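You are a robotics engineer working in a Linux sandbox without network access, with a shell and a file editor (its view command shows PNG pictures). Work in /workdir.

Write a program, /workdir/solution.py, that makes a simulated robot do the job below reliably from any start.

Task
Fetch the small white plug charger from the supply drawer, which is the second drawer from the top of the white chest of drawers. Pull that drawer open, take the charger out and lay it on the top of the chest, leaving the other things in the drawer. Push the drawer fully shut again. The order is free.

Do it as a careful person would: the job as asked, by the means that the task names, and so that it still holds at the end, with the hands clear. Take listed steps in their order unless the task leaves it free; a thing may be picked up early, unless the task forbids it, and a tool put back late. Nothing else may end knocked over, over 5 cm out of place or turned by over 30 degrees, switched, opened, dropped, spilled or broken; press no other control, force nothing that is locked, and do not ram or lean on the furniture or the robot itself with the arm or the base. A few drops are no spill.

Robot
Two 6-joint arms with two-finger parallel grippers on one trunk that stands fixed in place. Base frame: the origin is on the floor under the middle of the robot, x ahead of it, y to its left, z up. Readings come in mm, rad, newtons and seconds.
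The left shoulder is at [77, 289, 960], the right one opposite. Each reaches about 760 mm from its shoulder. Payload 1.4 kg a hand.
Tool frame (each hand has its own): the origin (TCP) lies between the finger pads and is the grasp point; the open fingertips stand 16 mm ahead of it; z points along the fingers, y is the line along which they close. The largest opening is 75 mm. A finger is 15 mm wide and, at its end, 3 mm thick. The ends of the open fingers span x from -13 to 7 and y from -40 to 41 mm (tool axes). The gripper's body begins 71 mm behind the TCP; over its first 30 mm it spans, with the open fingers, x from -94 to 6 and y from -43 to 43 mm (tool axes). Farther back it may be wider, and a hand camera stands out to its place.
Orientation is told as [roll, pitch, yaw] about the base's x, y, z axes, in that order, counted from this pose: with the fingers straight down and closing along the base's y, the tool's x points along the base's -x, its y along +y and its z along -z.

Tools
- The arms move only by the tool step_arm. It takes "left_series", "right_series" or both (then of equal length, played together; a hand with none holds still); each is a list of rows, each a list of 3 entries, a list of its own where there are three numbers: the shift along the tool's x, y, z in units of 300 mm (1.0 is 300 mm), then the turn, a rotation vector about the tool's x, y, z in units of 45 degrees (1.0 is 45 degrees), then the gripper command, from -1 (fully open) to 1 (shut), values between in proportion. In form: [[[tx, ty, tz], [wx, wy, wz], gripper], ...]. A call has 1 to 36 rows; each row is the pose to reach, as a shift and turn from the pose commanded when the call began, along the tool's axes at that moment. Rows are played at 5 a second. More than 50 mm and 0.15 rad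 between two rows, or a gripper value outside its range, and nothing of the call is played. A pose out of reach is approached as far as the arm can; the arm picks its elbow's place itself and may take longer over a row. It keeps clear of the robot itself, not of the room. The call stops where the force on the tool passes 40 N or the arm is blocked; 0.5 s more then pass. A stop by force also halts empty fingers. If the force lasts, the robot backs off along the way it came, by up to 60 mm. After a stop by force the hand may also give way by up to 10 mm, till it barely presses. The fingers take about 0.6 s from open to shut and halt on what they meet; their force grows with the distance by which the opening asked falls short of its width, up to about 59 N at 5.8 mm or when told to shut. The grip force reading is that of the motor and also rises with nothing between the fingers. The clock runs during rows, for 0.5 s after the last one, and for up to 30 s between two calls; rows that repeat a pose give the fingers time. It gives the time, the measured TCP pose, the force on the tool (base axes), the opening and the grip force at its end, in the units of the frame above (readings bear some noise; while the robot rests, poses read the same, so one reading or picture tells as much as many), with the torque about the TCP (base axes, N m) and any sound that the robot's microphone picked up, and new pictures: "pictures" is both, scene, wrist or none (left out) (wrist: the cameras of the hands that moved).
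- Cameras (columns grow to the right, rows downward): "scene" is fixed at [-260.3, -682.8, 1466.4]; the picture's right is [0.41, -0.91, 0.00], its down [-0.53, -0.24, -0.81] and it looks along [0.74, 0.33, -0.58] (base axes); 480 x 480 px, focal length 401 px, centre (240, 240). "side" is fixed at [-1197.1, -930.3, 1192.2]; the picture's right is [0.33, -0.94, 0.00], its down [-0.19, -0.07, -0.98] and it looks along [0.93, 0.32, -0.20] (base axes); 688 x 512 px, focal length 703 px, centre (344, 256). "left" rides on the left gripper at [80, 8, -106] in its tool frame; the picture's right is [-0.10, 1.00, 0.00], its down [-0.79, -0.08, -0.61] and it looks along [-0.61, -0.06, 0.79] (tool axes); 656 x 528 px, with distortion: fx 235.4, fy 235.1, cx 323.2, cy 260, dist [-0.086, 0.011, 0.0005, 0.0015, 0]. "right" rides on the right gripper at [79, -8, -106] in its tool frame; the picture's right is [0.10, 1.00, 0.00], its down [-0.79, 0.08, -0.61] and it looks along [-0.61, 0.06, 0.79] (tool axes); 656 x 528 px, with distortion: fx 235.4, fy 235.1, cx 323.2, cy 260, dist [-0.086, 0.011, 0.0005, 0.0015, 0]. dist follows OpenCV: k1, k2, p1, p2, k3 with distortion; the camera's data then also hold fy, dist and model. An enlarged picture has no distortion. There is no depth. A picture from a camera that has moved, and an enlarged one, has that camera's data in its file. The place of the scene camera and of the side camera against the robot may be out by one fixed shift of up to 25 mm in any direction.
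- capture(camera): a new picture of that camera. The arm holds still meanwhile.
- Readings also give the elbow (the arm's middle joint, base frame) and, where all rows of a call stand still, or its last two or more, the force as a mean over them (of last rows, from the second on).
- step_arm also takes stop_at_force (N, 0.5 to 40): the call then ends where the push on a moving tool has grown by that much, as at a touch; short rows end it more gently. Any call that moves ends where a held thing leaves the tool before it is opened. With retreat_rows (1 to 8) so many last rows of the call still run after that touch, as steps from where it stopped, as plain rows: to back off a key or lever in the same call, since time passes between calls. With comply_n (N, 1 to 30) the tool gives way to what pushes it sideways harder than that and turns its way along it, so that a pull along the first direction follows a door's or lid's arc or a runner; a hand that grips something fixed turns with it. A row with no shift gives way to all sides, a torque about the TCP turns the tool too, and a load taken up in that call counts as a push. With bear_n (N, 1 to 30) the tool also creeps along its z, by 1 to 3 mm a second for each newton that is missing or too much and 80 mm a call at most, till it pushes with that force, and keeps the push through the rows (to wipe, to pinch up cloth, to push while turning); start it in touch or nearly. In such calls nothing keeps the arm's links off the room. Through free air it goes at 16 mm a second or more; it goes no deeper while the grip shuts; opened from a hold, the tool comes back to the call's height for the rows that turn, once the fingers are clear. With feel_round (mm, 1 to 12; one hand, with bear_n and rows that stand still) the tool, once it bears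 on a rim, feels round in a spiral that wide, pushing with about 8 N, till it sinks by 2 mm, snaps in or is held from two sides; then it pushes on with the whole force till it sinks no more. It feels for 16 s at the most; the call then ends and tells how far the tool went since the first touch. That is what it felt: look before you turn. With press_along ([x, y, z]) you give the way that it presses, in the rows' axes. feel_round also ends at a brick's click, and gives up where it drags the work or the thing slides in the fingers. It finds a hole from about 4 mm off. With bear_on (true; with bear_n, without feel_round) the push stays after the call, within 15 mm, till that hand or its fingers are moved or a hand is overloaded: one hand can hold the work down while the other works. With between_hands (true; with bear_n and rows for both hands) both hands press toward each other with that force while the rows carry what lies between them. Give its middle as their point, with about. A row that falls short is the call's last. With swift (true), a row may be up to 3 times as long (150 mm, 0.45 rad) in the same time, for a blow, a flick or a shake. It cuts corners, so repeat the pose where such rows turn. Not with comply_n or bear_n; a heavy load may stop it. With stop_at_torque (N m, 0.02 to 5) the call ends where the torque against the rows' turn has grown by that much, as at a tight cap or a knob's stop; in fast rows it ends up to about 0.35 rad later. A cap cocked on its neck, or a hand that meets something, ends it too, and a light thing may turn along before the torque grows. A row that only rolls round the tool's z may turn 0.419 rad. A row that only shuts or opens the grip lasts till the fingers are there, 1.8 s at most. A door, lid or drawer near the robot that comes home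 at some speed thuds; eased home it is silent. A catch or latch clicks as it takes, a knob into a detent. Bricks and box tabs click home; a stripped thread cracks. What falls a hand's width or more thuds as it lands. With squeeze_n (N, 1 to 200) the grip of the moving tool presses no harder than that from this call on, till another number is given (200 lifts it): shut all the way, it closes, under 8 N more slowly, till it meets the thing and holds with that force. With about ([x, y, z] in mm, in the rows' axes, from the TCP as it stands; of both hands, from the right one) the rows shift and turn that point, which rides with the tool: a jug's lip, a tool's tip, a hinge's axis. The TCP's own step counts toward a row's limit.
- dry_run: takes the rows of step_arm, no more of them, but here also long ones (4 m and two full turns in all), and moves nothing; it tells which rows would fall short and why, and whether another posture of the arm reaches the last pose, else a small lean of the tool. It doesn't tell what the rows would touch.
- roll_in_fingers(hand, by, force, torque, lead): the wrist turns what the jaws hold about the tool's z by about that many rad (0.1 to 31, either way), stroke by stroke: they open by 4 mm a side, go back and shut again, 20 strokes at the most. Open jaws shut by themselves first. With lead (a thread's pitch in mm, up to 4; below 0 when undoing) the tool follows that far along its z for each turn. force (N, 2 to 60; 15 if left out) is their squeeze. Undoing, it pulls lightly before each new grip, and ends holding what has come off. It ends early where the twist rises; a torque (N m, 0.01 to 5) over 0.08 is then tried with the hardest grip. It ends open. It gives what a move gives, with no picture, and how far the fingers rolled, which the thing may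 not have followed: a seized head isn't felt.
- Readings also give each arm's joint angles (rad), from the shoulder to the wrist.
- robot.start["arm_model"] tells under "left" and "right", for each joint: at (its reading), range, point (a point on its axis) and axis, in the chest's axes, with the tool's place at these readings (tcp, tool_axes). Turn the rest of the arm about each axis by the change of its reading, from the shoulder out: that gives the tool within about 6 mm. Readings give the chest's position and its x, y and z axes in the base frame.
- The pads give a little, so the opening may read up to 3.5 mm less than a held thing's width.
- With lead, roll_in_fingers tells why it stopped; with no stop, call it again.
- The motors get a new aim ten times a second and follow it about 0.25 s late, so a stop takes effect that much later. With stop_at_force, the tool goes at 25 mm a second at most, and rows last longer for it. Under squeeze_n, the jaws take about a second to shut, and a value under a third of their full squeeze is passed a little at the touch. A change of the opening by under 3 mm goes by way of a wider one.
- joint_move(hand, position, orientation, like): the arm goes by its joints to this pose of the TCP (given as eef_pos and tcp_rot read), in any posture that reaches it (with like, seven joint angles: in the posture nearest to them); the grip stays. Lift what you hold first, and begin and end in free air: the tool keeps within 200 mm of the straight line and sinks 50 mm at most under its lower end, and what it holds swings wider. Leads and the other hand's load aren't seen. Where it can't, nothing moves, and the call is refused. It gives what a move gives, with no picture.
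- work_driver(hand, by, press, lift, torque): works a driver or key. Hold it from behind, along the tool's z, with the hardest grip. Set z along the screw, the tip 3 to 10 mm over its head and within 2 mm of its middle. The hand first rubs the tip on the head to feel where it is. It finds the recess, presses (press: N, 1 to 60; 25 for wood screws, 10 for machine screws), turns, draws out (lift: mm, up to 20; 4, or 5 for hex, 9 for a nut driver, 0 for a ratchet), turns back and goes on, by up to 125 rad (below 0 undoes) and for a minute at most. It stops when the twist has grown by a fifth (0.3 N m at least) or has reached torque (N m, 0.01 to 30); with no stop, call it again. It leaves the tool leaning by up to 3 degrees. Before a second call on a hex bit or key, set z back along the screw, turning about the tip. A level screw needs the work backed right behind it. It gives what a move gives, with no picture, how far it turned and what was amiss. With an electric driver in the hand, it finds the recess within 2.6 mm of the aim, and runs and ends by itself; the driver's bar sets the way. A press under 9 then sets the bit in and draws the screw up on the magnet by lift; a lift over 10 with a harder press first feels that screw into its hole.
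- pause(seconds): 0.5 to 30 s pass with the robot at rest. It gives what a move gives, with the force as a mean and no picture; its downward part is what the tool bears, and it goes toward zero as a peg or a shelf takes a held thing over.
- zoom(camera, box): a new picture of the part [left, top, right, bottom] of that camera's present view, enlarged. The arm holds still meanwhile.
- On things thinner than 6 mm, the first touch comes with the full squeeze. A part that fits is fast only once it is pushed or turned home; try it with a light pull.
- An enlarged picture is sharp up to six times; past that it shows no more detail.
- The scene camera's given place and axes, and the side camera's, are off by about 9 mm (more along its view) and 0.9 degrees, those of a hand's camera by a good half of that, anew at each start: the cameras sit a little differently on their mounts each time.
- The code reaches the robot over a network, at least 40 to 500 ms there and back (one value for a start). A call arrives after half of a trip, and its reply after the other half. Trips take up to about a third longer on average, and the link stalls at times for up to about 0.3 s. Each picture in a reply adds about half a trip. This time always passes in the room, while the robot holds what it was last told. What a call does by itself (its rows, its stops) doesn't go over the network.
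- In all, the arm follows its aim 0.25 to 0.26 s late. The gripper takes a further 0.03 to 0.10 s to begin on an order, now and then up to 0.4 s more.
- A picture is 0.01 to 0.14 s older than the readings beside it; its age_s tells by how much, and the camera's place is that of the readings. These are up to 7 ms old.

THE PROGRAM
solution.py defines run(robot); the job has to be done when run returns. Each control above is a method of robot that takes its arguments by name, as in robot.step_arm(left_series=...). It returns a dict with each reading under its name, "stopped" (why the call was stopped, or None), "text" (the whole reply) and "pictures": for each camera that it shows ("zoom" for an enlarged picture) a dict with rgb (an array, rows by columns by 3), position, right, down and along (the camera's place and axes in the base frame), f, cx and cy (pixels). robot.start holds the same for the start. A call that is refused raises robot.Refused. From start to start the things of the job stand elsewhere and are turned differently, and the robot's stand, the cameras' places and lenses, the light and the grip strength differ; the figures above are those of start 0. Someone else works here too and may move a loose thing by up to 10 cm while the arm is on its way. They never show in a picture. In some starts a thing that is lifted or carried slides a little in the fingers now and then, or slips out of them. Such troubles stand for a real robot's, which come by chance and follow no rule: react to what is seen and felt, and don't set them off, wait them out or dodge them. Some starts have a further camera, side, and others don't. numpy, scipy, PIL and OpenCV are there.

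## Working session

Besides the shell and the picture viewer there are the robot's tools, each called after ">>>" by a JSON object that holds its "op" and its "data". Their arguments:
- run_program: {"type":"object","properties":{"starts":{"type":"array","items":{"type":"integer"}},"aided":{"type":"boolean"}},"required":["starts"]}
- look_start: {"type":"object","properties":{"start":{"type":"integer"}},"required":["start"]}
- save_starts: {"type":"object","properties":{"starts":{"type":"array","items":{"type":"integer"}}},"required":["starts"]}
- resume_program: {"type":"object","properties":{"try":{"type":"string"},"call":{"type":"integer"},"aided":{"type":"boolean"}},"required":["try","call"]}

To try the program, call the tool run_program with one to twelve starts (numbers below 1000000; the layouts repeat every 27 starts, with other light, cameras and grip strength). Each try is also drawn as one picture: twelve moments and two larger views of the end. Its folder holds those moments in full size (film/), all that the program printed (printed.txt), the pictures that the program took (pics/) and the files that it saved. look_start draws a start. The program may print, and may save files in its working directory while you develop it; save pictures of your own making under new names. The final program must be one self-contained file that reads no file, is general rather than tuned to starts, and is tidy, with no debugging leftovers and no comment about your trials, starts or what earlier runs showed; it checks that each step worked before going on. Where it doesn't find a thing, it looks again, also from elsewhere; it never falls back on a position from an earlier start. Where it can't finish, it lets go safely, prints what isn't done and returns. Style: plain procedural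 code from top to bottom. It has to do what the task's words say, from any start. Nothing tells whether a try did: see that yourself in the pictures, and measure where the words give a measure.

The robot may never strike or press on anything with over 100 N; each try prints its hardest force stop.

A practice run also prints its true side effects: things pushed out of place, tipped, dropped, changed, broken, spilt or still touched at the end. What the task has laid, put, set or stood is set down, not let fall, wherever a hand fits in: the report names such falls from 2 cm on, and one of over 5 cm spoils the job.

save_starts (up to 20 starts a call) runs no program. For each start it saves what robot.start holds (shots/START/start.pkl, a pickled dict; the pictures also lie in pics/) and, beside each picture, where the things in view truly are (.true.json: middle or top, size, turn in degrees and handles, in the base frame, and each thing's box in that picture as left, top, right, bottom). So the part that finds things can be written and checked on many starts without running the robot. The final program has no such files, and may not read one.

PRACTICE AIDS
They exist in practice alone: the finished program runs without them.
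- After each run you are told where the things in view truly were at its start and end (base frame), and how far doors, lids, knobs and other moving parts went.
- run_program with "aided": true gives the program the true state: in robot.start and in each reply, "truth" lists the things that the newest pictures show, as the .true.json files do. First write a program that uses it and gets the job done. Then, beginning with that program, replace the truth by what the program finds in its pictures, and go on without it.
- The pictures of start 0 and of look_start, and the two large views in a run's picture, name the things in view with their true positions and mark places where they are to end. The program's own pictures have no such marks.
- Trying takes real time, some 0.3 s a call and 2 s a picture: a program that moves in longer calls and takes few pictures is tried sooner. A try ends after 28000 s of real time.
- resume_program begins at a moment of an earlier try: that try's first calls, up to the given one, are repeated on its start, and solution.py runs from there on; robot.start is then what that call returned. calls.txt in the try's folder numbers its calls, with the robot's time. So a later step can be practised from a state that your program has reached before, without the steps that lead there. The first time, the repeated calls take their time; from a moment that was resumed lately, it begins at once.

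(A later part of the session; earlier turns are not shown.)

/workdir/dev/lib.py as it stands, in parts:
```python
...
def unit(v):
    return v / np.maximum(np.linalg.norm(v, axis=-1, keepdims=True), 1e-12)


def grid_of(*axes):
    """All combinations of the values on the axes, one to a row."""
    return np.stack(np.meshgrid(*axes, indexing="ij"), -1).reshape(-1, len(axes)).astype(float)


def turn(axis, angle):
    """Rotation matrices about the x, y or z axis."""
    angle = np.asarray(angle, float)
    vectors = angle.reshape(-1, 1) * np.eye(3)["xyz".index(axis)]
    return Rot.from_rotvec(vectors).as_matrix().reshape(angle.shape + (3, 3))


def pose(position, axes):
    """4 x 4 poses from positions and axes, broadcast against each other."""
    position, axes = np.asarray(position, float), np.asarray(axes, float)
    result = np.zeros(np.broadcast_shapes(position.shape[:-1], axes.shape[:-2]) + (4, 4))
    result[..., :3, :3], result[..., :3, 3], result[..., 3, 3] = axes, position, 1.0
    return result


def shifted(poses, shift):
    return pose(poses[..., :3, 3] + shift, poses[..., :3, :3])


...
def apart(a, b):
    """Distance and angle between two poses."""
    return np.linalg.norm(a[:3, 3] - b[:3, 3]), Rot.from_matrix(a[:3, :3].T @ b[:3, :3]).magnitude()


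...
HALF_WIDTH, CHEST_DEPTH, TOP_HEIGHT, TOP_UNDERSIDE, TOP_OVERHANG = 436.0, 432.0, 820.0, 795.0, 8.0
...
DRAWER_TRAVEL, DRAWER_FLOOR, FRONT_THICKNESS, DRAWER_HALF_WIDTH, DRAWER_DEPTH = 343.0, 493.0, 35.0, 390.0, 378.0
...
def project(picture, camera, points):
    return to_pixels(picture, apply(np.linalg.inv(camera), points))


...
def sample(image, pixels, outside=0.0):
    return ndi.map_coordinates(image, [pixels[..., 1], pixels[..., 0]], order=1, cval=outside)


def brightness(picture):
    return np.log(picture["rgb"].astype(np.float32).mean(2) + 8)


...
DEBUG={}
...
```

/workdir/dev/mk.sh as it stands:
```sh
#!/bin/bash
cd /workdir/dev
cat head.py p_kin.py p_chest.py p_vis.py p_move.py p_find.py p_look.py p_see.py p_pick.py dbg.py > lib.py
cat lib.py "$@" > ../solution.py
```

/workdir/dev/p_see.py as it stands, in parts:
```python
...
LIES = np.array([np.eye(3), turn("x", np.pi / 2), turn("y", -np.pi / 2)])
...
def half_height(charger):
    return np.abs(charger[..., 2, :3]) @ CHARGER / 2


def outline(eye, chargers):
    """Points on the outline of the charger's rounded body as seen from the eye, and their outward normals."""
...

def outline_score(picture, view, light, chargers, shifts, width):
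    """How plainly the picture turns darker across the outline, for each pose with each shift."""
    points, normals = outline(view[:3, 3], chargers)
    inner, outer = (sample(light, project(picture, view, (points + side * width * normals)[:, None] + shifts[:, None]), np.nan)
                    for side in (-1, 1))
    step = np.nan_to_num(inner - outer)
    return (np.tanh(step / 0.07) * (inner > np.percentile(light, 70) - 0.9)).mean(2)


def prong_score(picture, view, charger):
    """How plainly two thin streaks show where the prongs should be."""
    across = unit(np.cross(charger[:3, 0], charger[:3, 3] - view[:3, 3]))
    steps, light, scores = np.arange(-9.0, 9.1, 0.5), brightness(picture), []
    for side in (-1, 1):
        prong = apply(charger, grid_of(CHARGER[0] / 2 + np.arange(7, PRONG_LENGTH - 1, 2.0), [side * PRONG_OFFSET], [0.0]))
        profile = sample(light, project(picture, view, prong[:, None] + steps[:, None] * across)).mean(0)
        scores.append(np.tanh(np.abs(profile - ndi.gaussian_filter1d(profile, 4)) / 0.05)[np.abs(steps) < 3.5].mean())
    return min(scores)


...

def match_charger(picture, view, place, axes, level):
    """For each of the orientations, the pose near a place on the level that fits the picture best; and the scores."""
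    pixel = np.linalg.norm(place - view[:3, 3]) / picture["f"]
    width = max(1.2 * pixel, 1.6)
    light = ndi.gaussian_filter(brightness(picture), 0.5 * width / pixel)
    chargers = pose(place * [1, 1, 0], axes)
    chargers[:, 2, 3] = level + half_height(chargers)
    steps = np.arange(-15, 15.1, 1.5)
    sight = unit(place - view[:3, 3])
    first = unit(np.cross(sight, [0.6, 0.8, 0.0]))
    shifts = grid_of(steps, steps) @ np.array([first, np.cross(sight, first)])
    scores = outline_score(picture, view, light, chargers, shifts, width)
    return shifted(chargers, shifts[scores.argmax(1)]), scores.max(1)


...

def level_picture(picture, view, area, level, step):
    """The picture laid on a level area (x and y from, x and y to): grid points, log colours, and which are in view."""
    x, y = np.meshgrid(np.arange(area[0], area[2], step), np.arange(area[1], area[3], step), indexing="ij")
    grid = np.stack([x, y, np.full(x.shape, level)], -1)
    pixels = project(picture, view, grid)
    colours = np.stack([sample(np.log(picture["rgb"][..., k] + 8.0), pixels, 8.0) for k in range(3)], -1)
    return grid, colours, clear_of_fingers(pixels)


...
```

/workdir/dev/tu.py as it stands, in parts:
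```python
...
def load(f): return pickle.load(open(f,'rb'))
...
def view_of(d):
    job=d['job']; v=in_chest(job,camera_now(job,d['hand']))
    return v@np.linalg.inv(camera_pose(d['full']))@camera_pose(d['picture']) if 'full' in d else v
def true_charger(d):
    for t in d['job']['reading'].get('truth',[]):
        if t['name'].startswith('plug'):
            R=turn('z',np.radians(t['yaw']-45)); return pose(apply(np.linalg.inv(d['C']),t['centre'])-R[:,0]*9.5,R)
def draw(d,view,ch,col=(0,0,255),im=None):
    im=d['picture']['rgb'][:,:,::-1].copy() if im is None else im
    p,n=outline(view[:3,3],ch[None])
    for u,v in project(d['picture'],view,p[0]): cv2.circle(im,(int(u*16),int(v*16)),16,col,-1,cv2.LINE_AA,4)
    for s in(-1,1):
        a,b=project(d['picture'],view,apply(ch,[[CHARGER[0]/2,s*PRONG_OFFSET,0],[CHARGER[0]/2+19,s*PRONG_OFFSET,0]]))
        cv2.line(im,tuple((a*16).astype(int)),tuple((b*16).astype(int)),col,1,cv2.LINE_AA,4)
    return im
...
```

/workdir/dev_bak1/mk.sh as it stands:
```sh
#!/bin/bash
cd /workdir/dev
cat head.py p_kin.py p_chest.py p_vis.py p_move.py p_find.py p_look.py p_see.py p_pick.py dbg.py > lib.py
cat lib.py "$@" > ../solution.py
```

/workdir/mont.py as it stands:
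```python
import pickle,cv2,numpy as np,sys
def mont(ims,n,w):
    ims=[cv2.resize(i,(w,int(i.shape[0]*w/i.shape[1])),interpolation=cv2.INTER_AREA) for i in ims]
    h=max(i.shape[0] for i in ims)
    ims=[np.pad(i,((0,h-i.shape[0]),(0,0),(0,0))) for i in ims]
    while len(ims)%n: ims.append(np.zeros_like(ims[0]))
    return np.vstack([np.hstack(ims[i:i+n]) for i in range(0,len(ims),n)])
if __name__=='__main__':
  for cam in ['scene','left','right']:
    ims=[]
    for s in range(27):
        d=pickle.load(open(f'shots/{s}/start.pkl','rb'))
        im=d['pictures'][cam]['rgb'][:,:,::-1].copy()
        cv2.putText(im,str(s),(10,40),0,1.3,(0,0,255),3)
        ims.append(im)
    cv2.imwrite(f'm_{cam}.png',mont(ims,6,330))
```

```bash
cd /workdir/dev; cat > t_edge.py <<'E'
from tu import *
ims=[]
for f in sys.argv[1:]:
    d=load('../runs/'+f+'.pkl'); v=view_of(d); p=d['picture']
    pixel=np.linalg.norm(d['place']-v[:3,3])/p['f']; print(p['rgb'].shape,pixel)
    L=brightness(p); s=max(0.8,0.2/pixel)
    g=[ndi.gaussian_filter(L,s,order=o)-ndi.gaussian_filter(L,4*s,order=o) for o in((0,1),(1,0))]
    m=np.hypot(*g)/pixel
    ims+=[p['rgb'][:,:,::-1].copy(),cv2.cvtColor((np.tanh(m/0.06)*255).astype(np.uint8),cv2.COLOR_GRAY2BGR)]
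cv2.imwrite('m.png',mont(ims,4,480))
E
python t_edge.py 014_start2/17_zoom 014_start4/19_zoom 014_start6/20_zoom 014_start2/15_zoom 012_start13/14_zoom 014_start4/36_zoom
```

```text
(527, 656, 3) 0.22646444810643826
(527, 656, 3) 0.2296998291440587
(527, 656, 3) 0.24089577060915796
(527, 656, 3) 0.23175882231376585
(527, 656, 3) 0.2271160209931952
(527, 656, 3) 0.3800849442663924
```

View /workdir/dev/m.png

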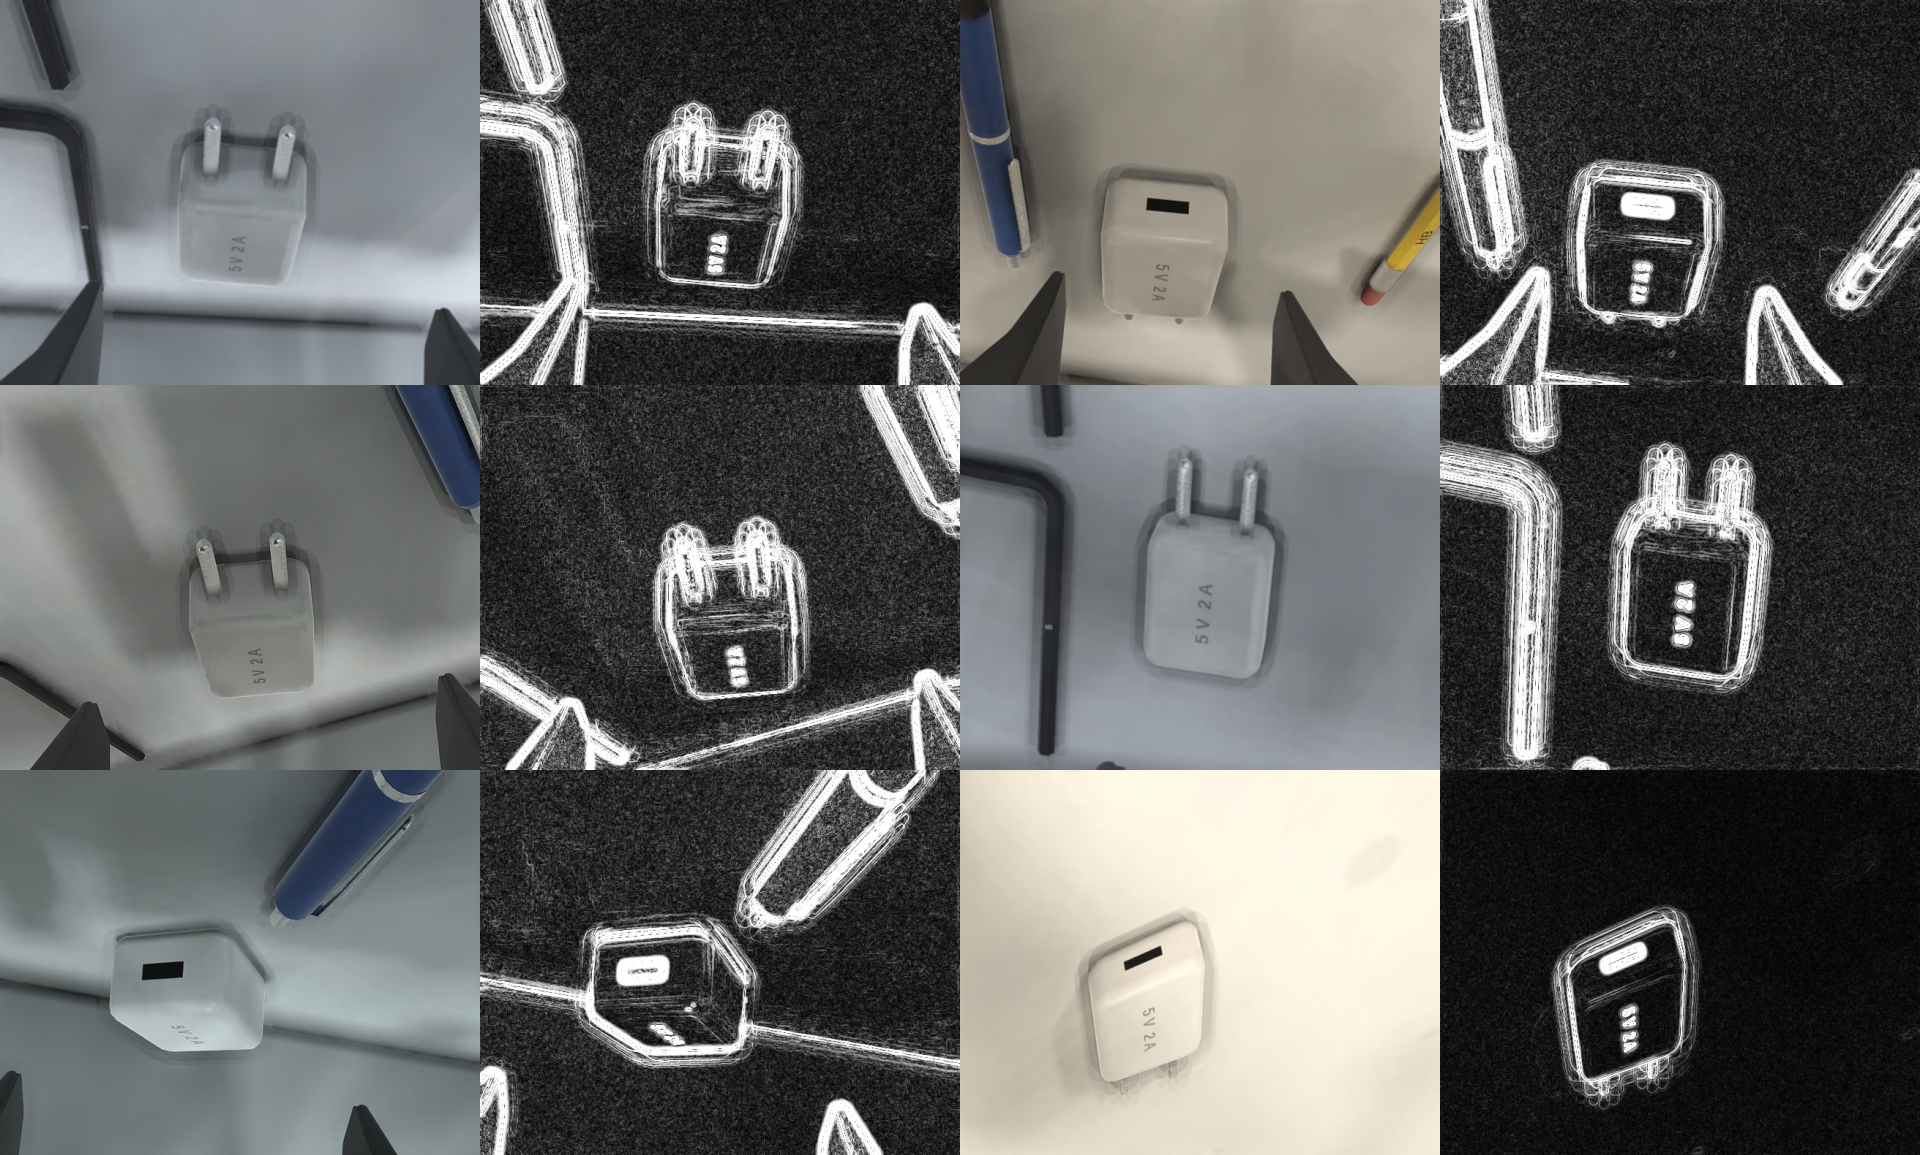

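```bash
cd /workdir/dev; cp p_see.py p_see_old.py; python - <<'E'
s=open('p_see.py').read()
a=s.index('def outline_score'); b=s.index('def prong_score')
s=s[:a]+'''def sharp_slopes(picture, pixel):
    """The change of brightness per mm along the picture's rows and columns, with soft shadows left out."""
    light, width = brightness(picture), max(0.8, 0.25 / pixel)
    return np.array([ndi.gaussian_filter(light, width, order=order) - ndi.gaussian_filter(light, 4 * width, order=order)
                     for order in ((0, 1), (1, 0))]) / pixel


def edge_strength(outward_slope):
    """The charger is mostly paler than what surrounds it, so a step to darker counts for more."""
    return np.maximum(-outward_slope, 0.6 * outward_slope)


'''+s[b:]
a=s.index('def match_charger'); b=s.index('def level_picture')
s=s[:a]+'''def match_charger(picture, view, slopes, place, axes, level):
    """For each of the orientations, the pose near a place on the level that fits the picture best; and the scores."""
    pixel = np.linalg.norm(place - view[:3, 3]) / picture["f"]
    angles, reach = np.arange(16) * np.pi / 8, np.ones((int(2.2 / pixel) | 1,) * 2)
    edges = np.array([cv2.dilate(edge_strength(np.cos(a) * slopes[0] + np.sin(a) * slopes[1]).astype(np.float32), reach) for a in angles])
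    edges = np.tanh(edges / 0.1) - 0.5 * np.tanh(np.roll(edges, 4, 0) / 0.3)
    chargers = pose(place * [1, 1, 0], axes)
    chargers[:, 2, 3] = level + half_height(chargers)
    steps = np.arange(-15, 15.1, 1.5)
    shifts = grid_of(steps, steps) @ view[:3, :2].T
    points, normals = outline(view[:3, 3], chargers)
    ways = project(picture, view, points + normals) - project(picture, view, points)
    channels = np.round(np.arctan2(ways[..., 1], ways[..., 0]) * 8 / np.pi).astype(int) % 16
    pixels = np.clip(project(picture, view, points[:, None] + shifts[:, None]).round().astype(int), 0, np.array(edges.shape[:0:-1]) - 1)
    scores = edges[channels[:, None], pixels[..., 1], pixels[..., 0]].mean(2)
    return shifted(chargers, shifts[scores.argmax(1)]), scores.max(1)


def refine_charger(picture, view, slopes, charger, level):
    """The pose, shifted and turned about the vertical, whose outline lies on the picture's edges; and the share that does."""
    rest_height = level + half_height(charger)
    for span in (3.0, 2.0, 1.2):
        points, normals = (item[0] for item in outline(view[:3, 3], charger[None]))
        along = np.arange(-span, span + 0.01, 0.1)
        pixels = project(picture, view, points[:, None] + along[:, None] * normals[:, None])
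        ways = unit(pixels[:, -1:] - pixels[:, :1])
        strength = edge_strength(sample(slopes[0], pixels) * ways[..., 0] + sample(slopes[1], pixels) * ways[..., 1])
        edge = strength.argmax(1)
        miss, found = along[edge], (strength.max(1) > 0.025) & (edge > 0) & (edge < len(along) - 1)
        lever, sight = points - charger[:3, 3], charger[:3, 3] - view[:3, 3]
        growth = -(lever * normals).sum(1)[:, None] * sight / (sight @ sight)
        effect = np.c_[normals + growth, np.cross(lever, normals)[:, 2] / 30][found]
        x = least_squares(lambda x: np.r_[(effect @ x - miss[found]) / 0.3, (charger[2, 3] + x[2] - rest_height) / 6, x / 30],
                          np.zeros(4), loss="cauchy").x
        charger = pose(charger[:3, 3] + x[:3], turn("z", x[3] / 30) @ charger[:3, :3])
    return charger, (found & (np.abs(miss) < 0.6)).mean()


def recognise_charger(picture, view, place, level):
    """The charger's likeliest pose near a place in an enlarged picture, and how well its outline and prongs show."""
    slopes = sharp_slopes(picture, np.linalg.norm(place - view[:3, 3]) / picture["f"])
    axes = (turn("z", np.radians(np.arange(0, 180, 7.5))) @ LIES[:, None]).reshape(-1, 3, 3)
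    chargers, scores = match_charger(picture, view, slopes, place, axes, level)
    best, best_score = None, -np.inf
    for rarity, indices in enumerate(np.split(np.arange(len(axes)), len(LIES))):
        for index in indices[np.argsort(-scores[indices])[:3]]:
            charger, share = refine_charger(picture, view, slopes, chargers[index], level)
            ends = [charger, pose(charger[:3, 3], turn("z", np.pi) @ charger[:3, :3])]
            prongs = [prong_score(picture, view, end) for end in ends]
            score = share + 0.6 * min(max(prongs), 0.5) - 0.04 * rarity
            if score > best_score:
                best, best_score = ends[np.argmax(prongs)], score
    return best, best_score


def track_charger(picture, view, charger, level):
    """The charger's pose as an enlarged picture shows it, if it still lies about as it did; else None."""
    slopes = sharp_slopes(picture, np.linalg.norm(charger[:3, 3] - view[:3, 3]) / picture["f"])
    axes = turn("z", np.radians([-5, 0, 5])) @ charger[:3, :3]
    guesses = match_charger(picture, view, slopes, charger[:3, 3], axes, level)[0]
    seen, share = max((refine_charger(picture, view, slopes, guess, level) for guess in guesses), key=lambda fit: fit[1])
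    DEBUG.update(share=share)
    return seen if share > 0.65 else None


'''+s[b:]
open('p_see.py','w').write(s)
E
./mk.sh p_main.py; cat > t_trk.py <<'E'
from tu import *
from multiprocessing import Pool
def one(f):
    d=load(f); d['C']=d['job']['C']; T=true_charger(d); v=view_of(d)
    if T is None: return None
    level=TOP_HEIGHT if d['place'][2]>700 else DRAWER_FLOOR
    off=np.linalg.norm((d['place']-T[:3,3])[:2])
    g=pose(d['place'],turn('z',0.03)@T[:3,:3])
    c=track_charger(d['picture'],v,g,level); t=time.process_time()
    r,score=recognise_charger(d['picture'],v,d['place'],level); t=time.process_time()-t
    el=np.degrees(np.arcsin(unit(v[:3,3]-T[:3,3])[2]))
    e=lambda c: (np.nan,np.nan) if c is None else (np.linalg.norm(c[:3,3]-T[:3,3]),np.degrees(apart(c,T)[1]))
    return f[8:-9],off,el,np.linalg.norm(v[:3,3]-T[:3,3]),DEBUG['share'],*e(c),score,*e(r),t
if __name__=='__main__':
    fs=sorted(sum([glob.glob(f'../runs/{r}/*zoom.pkl') for r in sys.argv[1:]],[]))
    R=[r for r in Pool(2).map(one,fs) if r]
    A=np.array([r[1:] for r in R]); true=A[:,0]<18
    print('n',true.sum(),(~true).sum(),'time',A[:,-1].mean())
    np.set_printoptions(precision=2)
    for name,m in (('far',true&(A[:,2]>270)),('near',true&(A[:,2]<=270))): print(name,'share low',np.sort(A[m,3])[:8],'score low',np.sort(A[m,6])[:8],'err',np.nanpercentile(A[m,4],[50,90,100]),np.nanpercentile(A[m,5],[50,90]))
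    m=A[:,0]>25; print('false share',np.sort(A[m,3])[-6:],'score',np.sort(A[m,6])[-6:])
    for r,a in zip(R,A):
        if a[0]<18 and (a[3]<0.8 or a[4]>8 or a[6]<1.05 or a[7]>8 or 6<a[8]<170) or a[0]>25 and (a[3]>0.6 or a[6]>0.9): print(r[0],'off %d el %d d %d | trk %.2f %.1f %.0f | rec %.2f %.1f %.0f'%tuple(a[:9]))
E
python t_trk.py '011*' '012*' '014*'
```

```text
n 92 19 time 0.3287840438648647
far share low [0.85 0.88 0.9  0.9  0.93 0.93 0.93 0.95] score low [1.15 1.16 1.2  1.2  1.23 1.23 1.25 1.25] err [4.1  6.58 7.5 ] [0.25 0.57]
near share low [0.53 0.55 0.57 0.6  0.7  0.7  0.78 0.82] score low [0.71 0.95 0.96 0.99 1.02 1.02 1.03 1.03] err [4.21 7.26 8.68] [0.77 1.63]
false share [0.45 0.47 0.55 0.57 0.6  0.6 ] score [0.88 0.88 0.95 0.98 0.98 0.99]
012_start13/18 off 4 el 21 d 209 | trk 0.88 6.6 1 | rec 1.03 6.7 179
012_start13/19 off 36 el 21 d 209 | trk 0.60 nan nan | rec 0.99 21.8 119
012_start13/24 off 176 el 21 d 209 | trk 0.38 nan nan | rec 0.98 188.7 32
012_start13/28 off 5 el 21 d 212 | trk 0.90 7.3 2 | rec 1.03 7.9 180
012_start13/32 off 9 el 16 d 218 | trk 0.95 8.7 1 | rec 1.02 7.3 179
012_start13/36 off 5 el 20 d 210 | trk 0.85 7.3 1 | rec 0.96 7.3 179
012_start13/37 off 45 el 20 d 210 | trk 0.55 nan nan | rec 0.98 35.1 89
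012_start13/42 off 175 el 20 d 210 | trk 0.60 nan nan | rec 0.95 191.2 31
012_start13/46 off 5 el 21 d 211 | trk 0.95 7.4 1 | rec 0.99 7.5 180
012_start13/50 off 8 el 16 d 217 | trk 0.82 7.4 1 | rec 1.08 8.2 179
012_start13/57 off 17 el 16 d 210 | trk 0.53 nan nan | rec 0.71 39.0 175
012_start6/16 off 3 el 14 d 168 | trk 0.70 5.2 1 | rec 0.95 3.2 1
014_start2/17 off 2 el 34 d 215 | trk 0.60 nan nan | rec 1.23 4.3 1
014_start2/21 off 1 el 35 d 222 | trk 0.57 nan nan | rec 1.02 3.9 2
014_start2/49 off 1 el 35 d 219 | trk 0.55 nan nan | rec 1.10 3.1 2
014_start2/61 off 1 el 35 d 219 | trk 0.70 3.5 2 | rec 1.10 3.6 1
014_start6/24 off 2 el 36 d 198 | trk 0.78 4.6 2 | rec 1.10 4.7 2
```

```bash
cd /workdir/dev; cat > t_show.py <<'E'
from tu import *
ims=[]
for f in sys.argv[3:]:
    d=load('../runs/'+f+'.pkl'); d['C']=d['job']['C']; T=true_charger(d); v=view_of(d)
    im=d['picture']['rgb'][:,:,::-1].copy()
    if 'full' in d and T is not None:
        level=TOP_HEIGHT if d['place'][2]>700 else DRAWER_FLOOR; p=d['picture']
        slopes = sharp_slopes(p, np.linalg.norm(d['place'] - v[:3, 3]) / p["f"])
        axes=turn("z", np.radians([-5, 0, 5])+0.03) @ T[:3, :3]
        G,S=match_charger(p, v, slopes, d['place'], axes, level)
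        fits=[refine_charger(p, v, slopes, g, level) for g in G]
        k=np.argmax([f[1] for f in fits]); c,sh=fits[k]; im=draw(d,v,c); im=draw(d,v,G[k],(0,200,0),im); f+=' %.2f'%sh; print(f,S,[round(f[1],2) for f in fits])
    cv2.putText(im,f,(5,22),0,0.7,(0,0,255),2); ims.append(im)
cv2.imwrite('m.png',mont(ims,int(sys.argv[1]),int(sys.argv[2])))
E
python t_show.py 3 560 014_start2/{17,21,49,61}_zoom 012_start13/57_zoom 012_start6/16_zoom
```

```text
014_start2/17_zoom 0.60 [0.7 0.8 0.6] [np.float64(0.45), np.float64(0.6), np.float64(0.5)]
014_start2/21_zoom 0.57 [0.8 0.8 0.7] [np.float64(0.5), np.float64(0.57), np.float64(0.45)]
014_start2/49_zoom 0.55 [0.8 0.8 0.7] [np.float64(0.42), np.float64(0.55), np.float64(0.5)]
014_start2/61_zoom 0.70 [0.8 0.8 0.7] [np.float64(0.48), np.float64(0.7), np.float64(0.62)]
012_start13/57_zoom 0.53 [0.6 0.5 0.5] [np.float64(0.52), np.float64(0.5), np.float64(0.32)]
012_start6/16_zoom 0.70 [0.8 0.8 0.8] [np.float64(0.52), np.float64(0.7), np.float64(0.62)]
```

View /workdir/dev/m.png

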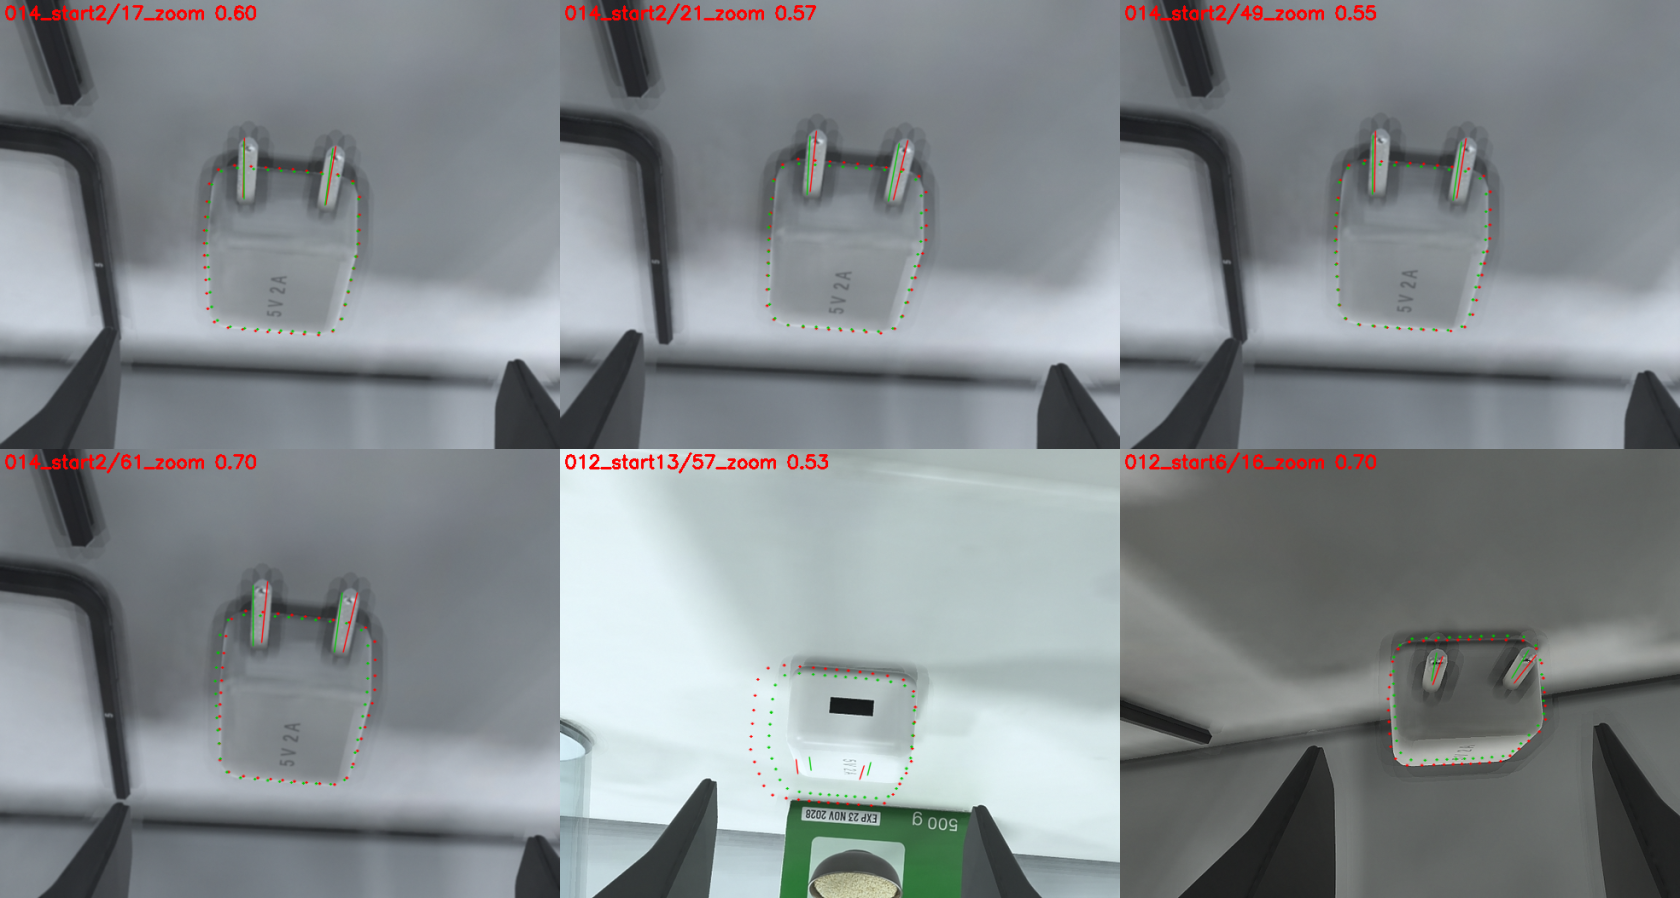

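```bash
cd /workdir/dev; cp p_see.py p_see_v2.py
try(){ cp p_see_v2.py p_see.py; python - "$1" "$2" <<'E'
import sys
s=open('p_see.py').read()
s=s.replace("for span in (3.0, 2.0, 1.2):","for span in %s:"%sys.argv[1])
s=s.replace("return charger, (found & (np.abs(miss) < 0.6)).mean()","return charger, "+sys.argv[2])
open('p_see.py','w').write(s)
E
./mk.sh p_main.py; echo "== $1 $2"; python t_trk.py '011*' '012*' '014*' | head -4; }
try "(3.0, 2.0, 2.0, 1.5, 1.5, 1.2)" "(found & (np.abs(miss) < 0.6)).mean()"
try "(3.0, 2.0, 2.0, 1.5, 1.5, 1.5)" "(strength[:, np.abs(along) < 0.55].max(1) > np.maximum(0.025, 0.6 * strength.max(1))).mean()"
try "(3.0, 2.0, 1.2, 1.2, 1.2)" "(strength[:, np.abs(along) < 0.55].max(1) > np.maximum(0.03, 0.7 * strength.max(1))).mean()"
```

```text
== (3.0, 2.0, 2.0, 1.5, 1.5, 1.2) (found & (np.abs(miss) < 0.6)).mean()
n 92 19 time 0.39005016764864864
far share low [0.85 0.9  0.93 0.93 0.93 0.95 0.95 0.95] score low [1.15 1.17 1.2  1.23 1.23 1.23 1.25 1.25] err [4.03 6.6  7.51] [0.24 0.44]
near share low [0.62 0.62 0.78 0.78 0.8  0.82 0.82 0.82] score low [0.74 1.   1.01 1.04 1.04 1.06 1.06 1.07] err [4.3  7.07 7.93] [0.89 1.67]
false share [0.57 0.57 0.6  0.6  0.6  0.68] score [0.86 0.88 0.95 0.95 0.98 1.11]
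== (3.0, 2.0, 2.0, 1.5, 1.5, 1.5) (strength[:, np.abs(along) < 0.55].max(1) > np.maximum(0.025, 0.6 * strength.max(1))).mean()
n 92 19 time 0.38972398288288285
far share low [0.9  0.93 0.93 0.95 0.95 0.95 0.95 0.97] score low [1.17 1.23 1.23 1.23 1.25 1.25 1.25 1.25] err [3.98 6.47 8.17] [0.21 0.47]
near share low [0.82 0.85 0.88 0.88 0.88 0.9  0.9  0.9 ] score low [0.8  1.07 1.09 1.09 1.1  1.11 1.13 1.13] err [4.33 6.97 8.83] [0.91 1.75]
false share [0.6  0.62 0.65 0.68 0.68 0.72] score [0.95 0.95 0.98 0.98 1.02 1.16]
== (3.0, 2.0, 1.2, 1.2, 1.2) (strength[:, np.abs(along) < 0.55].max(1) > np.maximum(0.03, 0.7 * strength.max(1))).mean()
n 92 19 time 0.3599656887927928
far share low [0.9  0.95 0.95 0.97 0.97 0.97 0.97 0.97] score low [1.16 1.2  1.25 1.25 1.26 1.27 1.27 1.27] err [3.98 6.66 7.53] [0.21 0.52]
near share low [0.68 0.85 0.85 0.88 0.88 0.88 0.88 0.88] score low [0.81 1.05 1.07 1.07 1.08 1.08 1.08 1.09] err [4.24 7.1  9.29] [0.8  2.05]
false share [0.6  0.6  0.62 0.65 0.65 0.68] score [0.92 0.98 1.   1.   1.   1.02]
```

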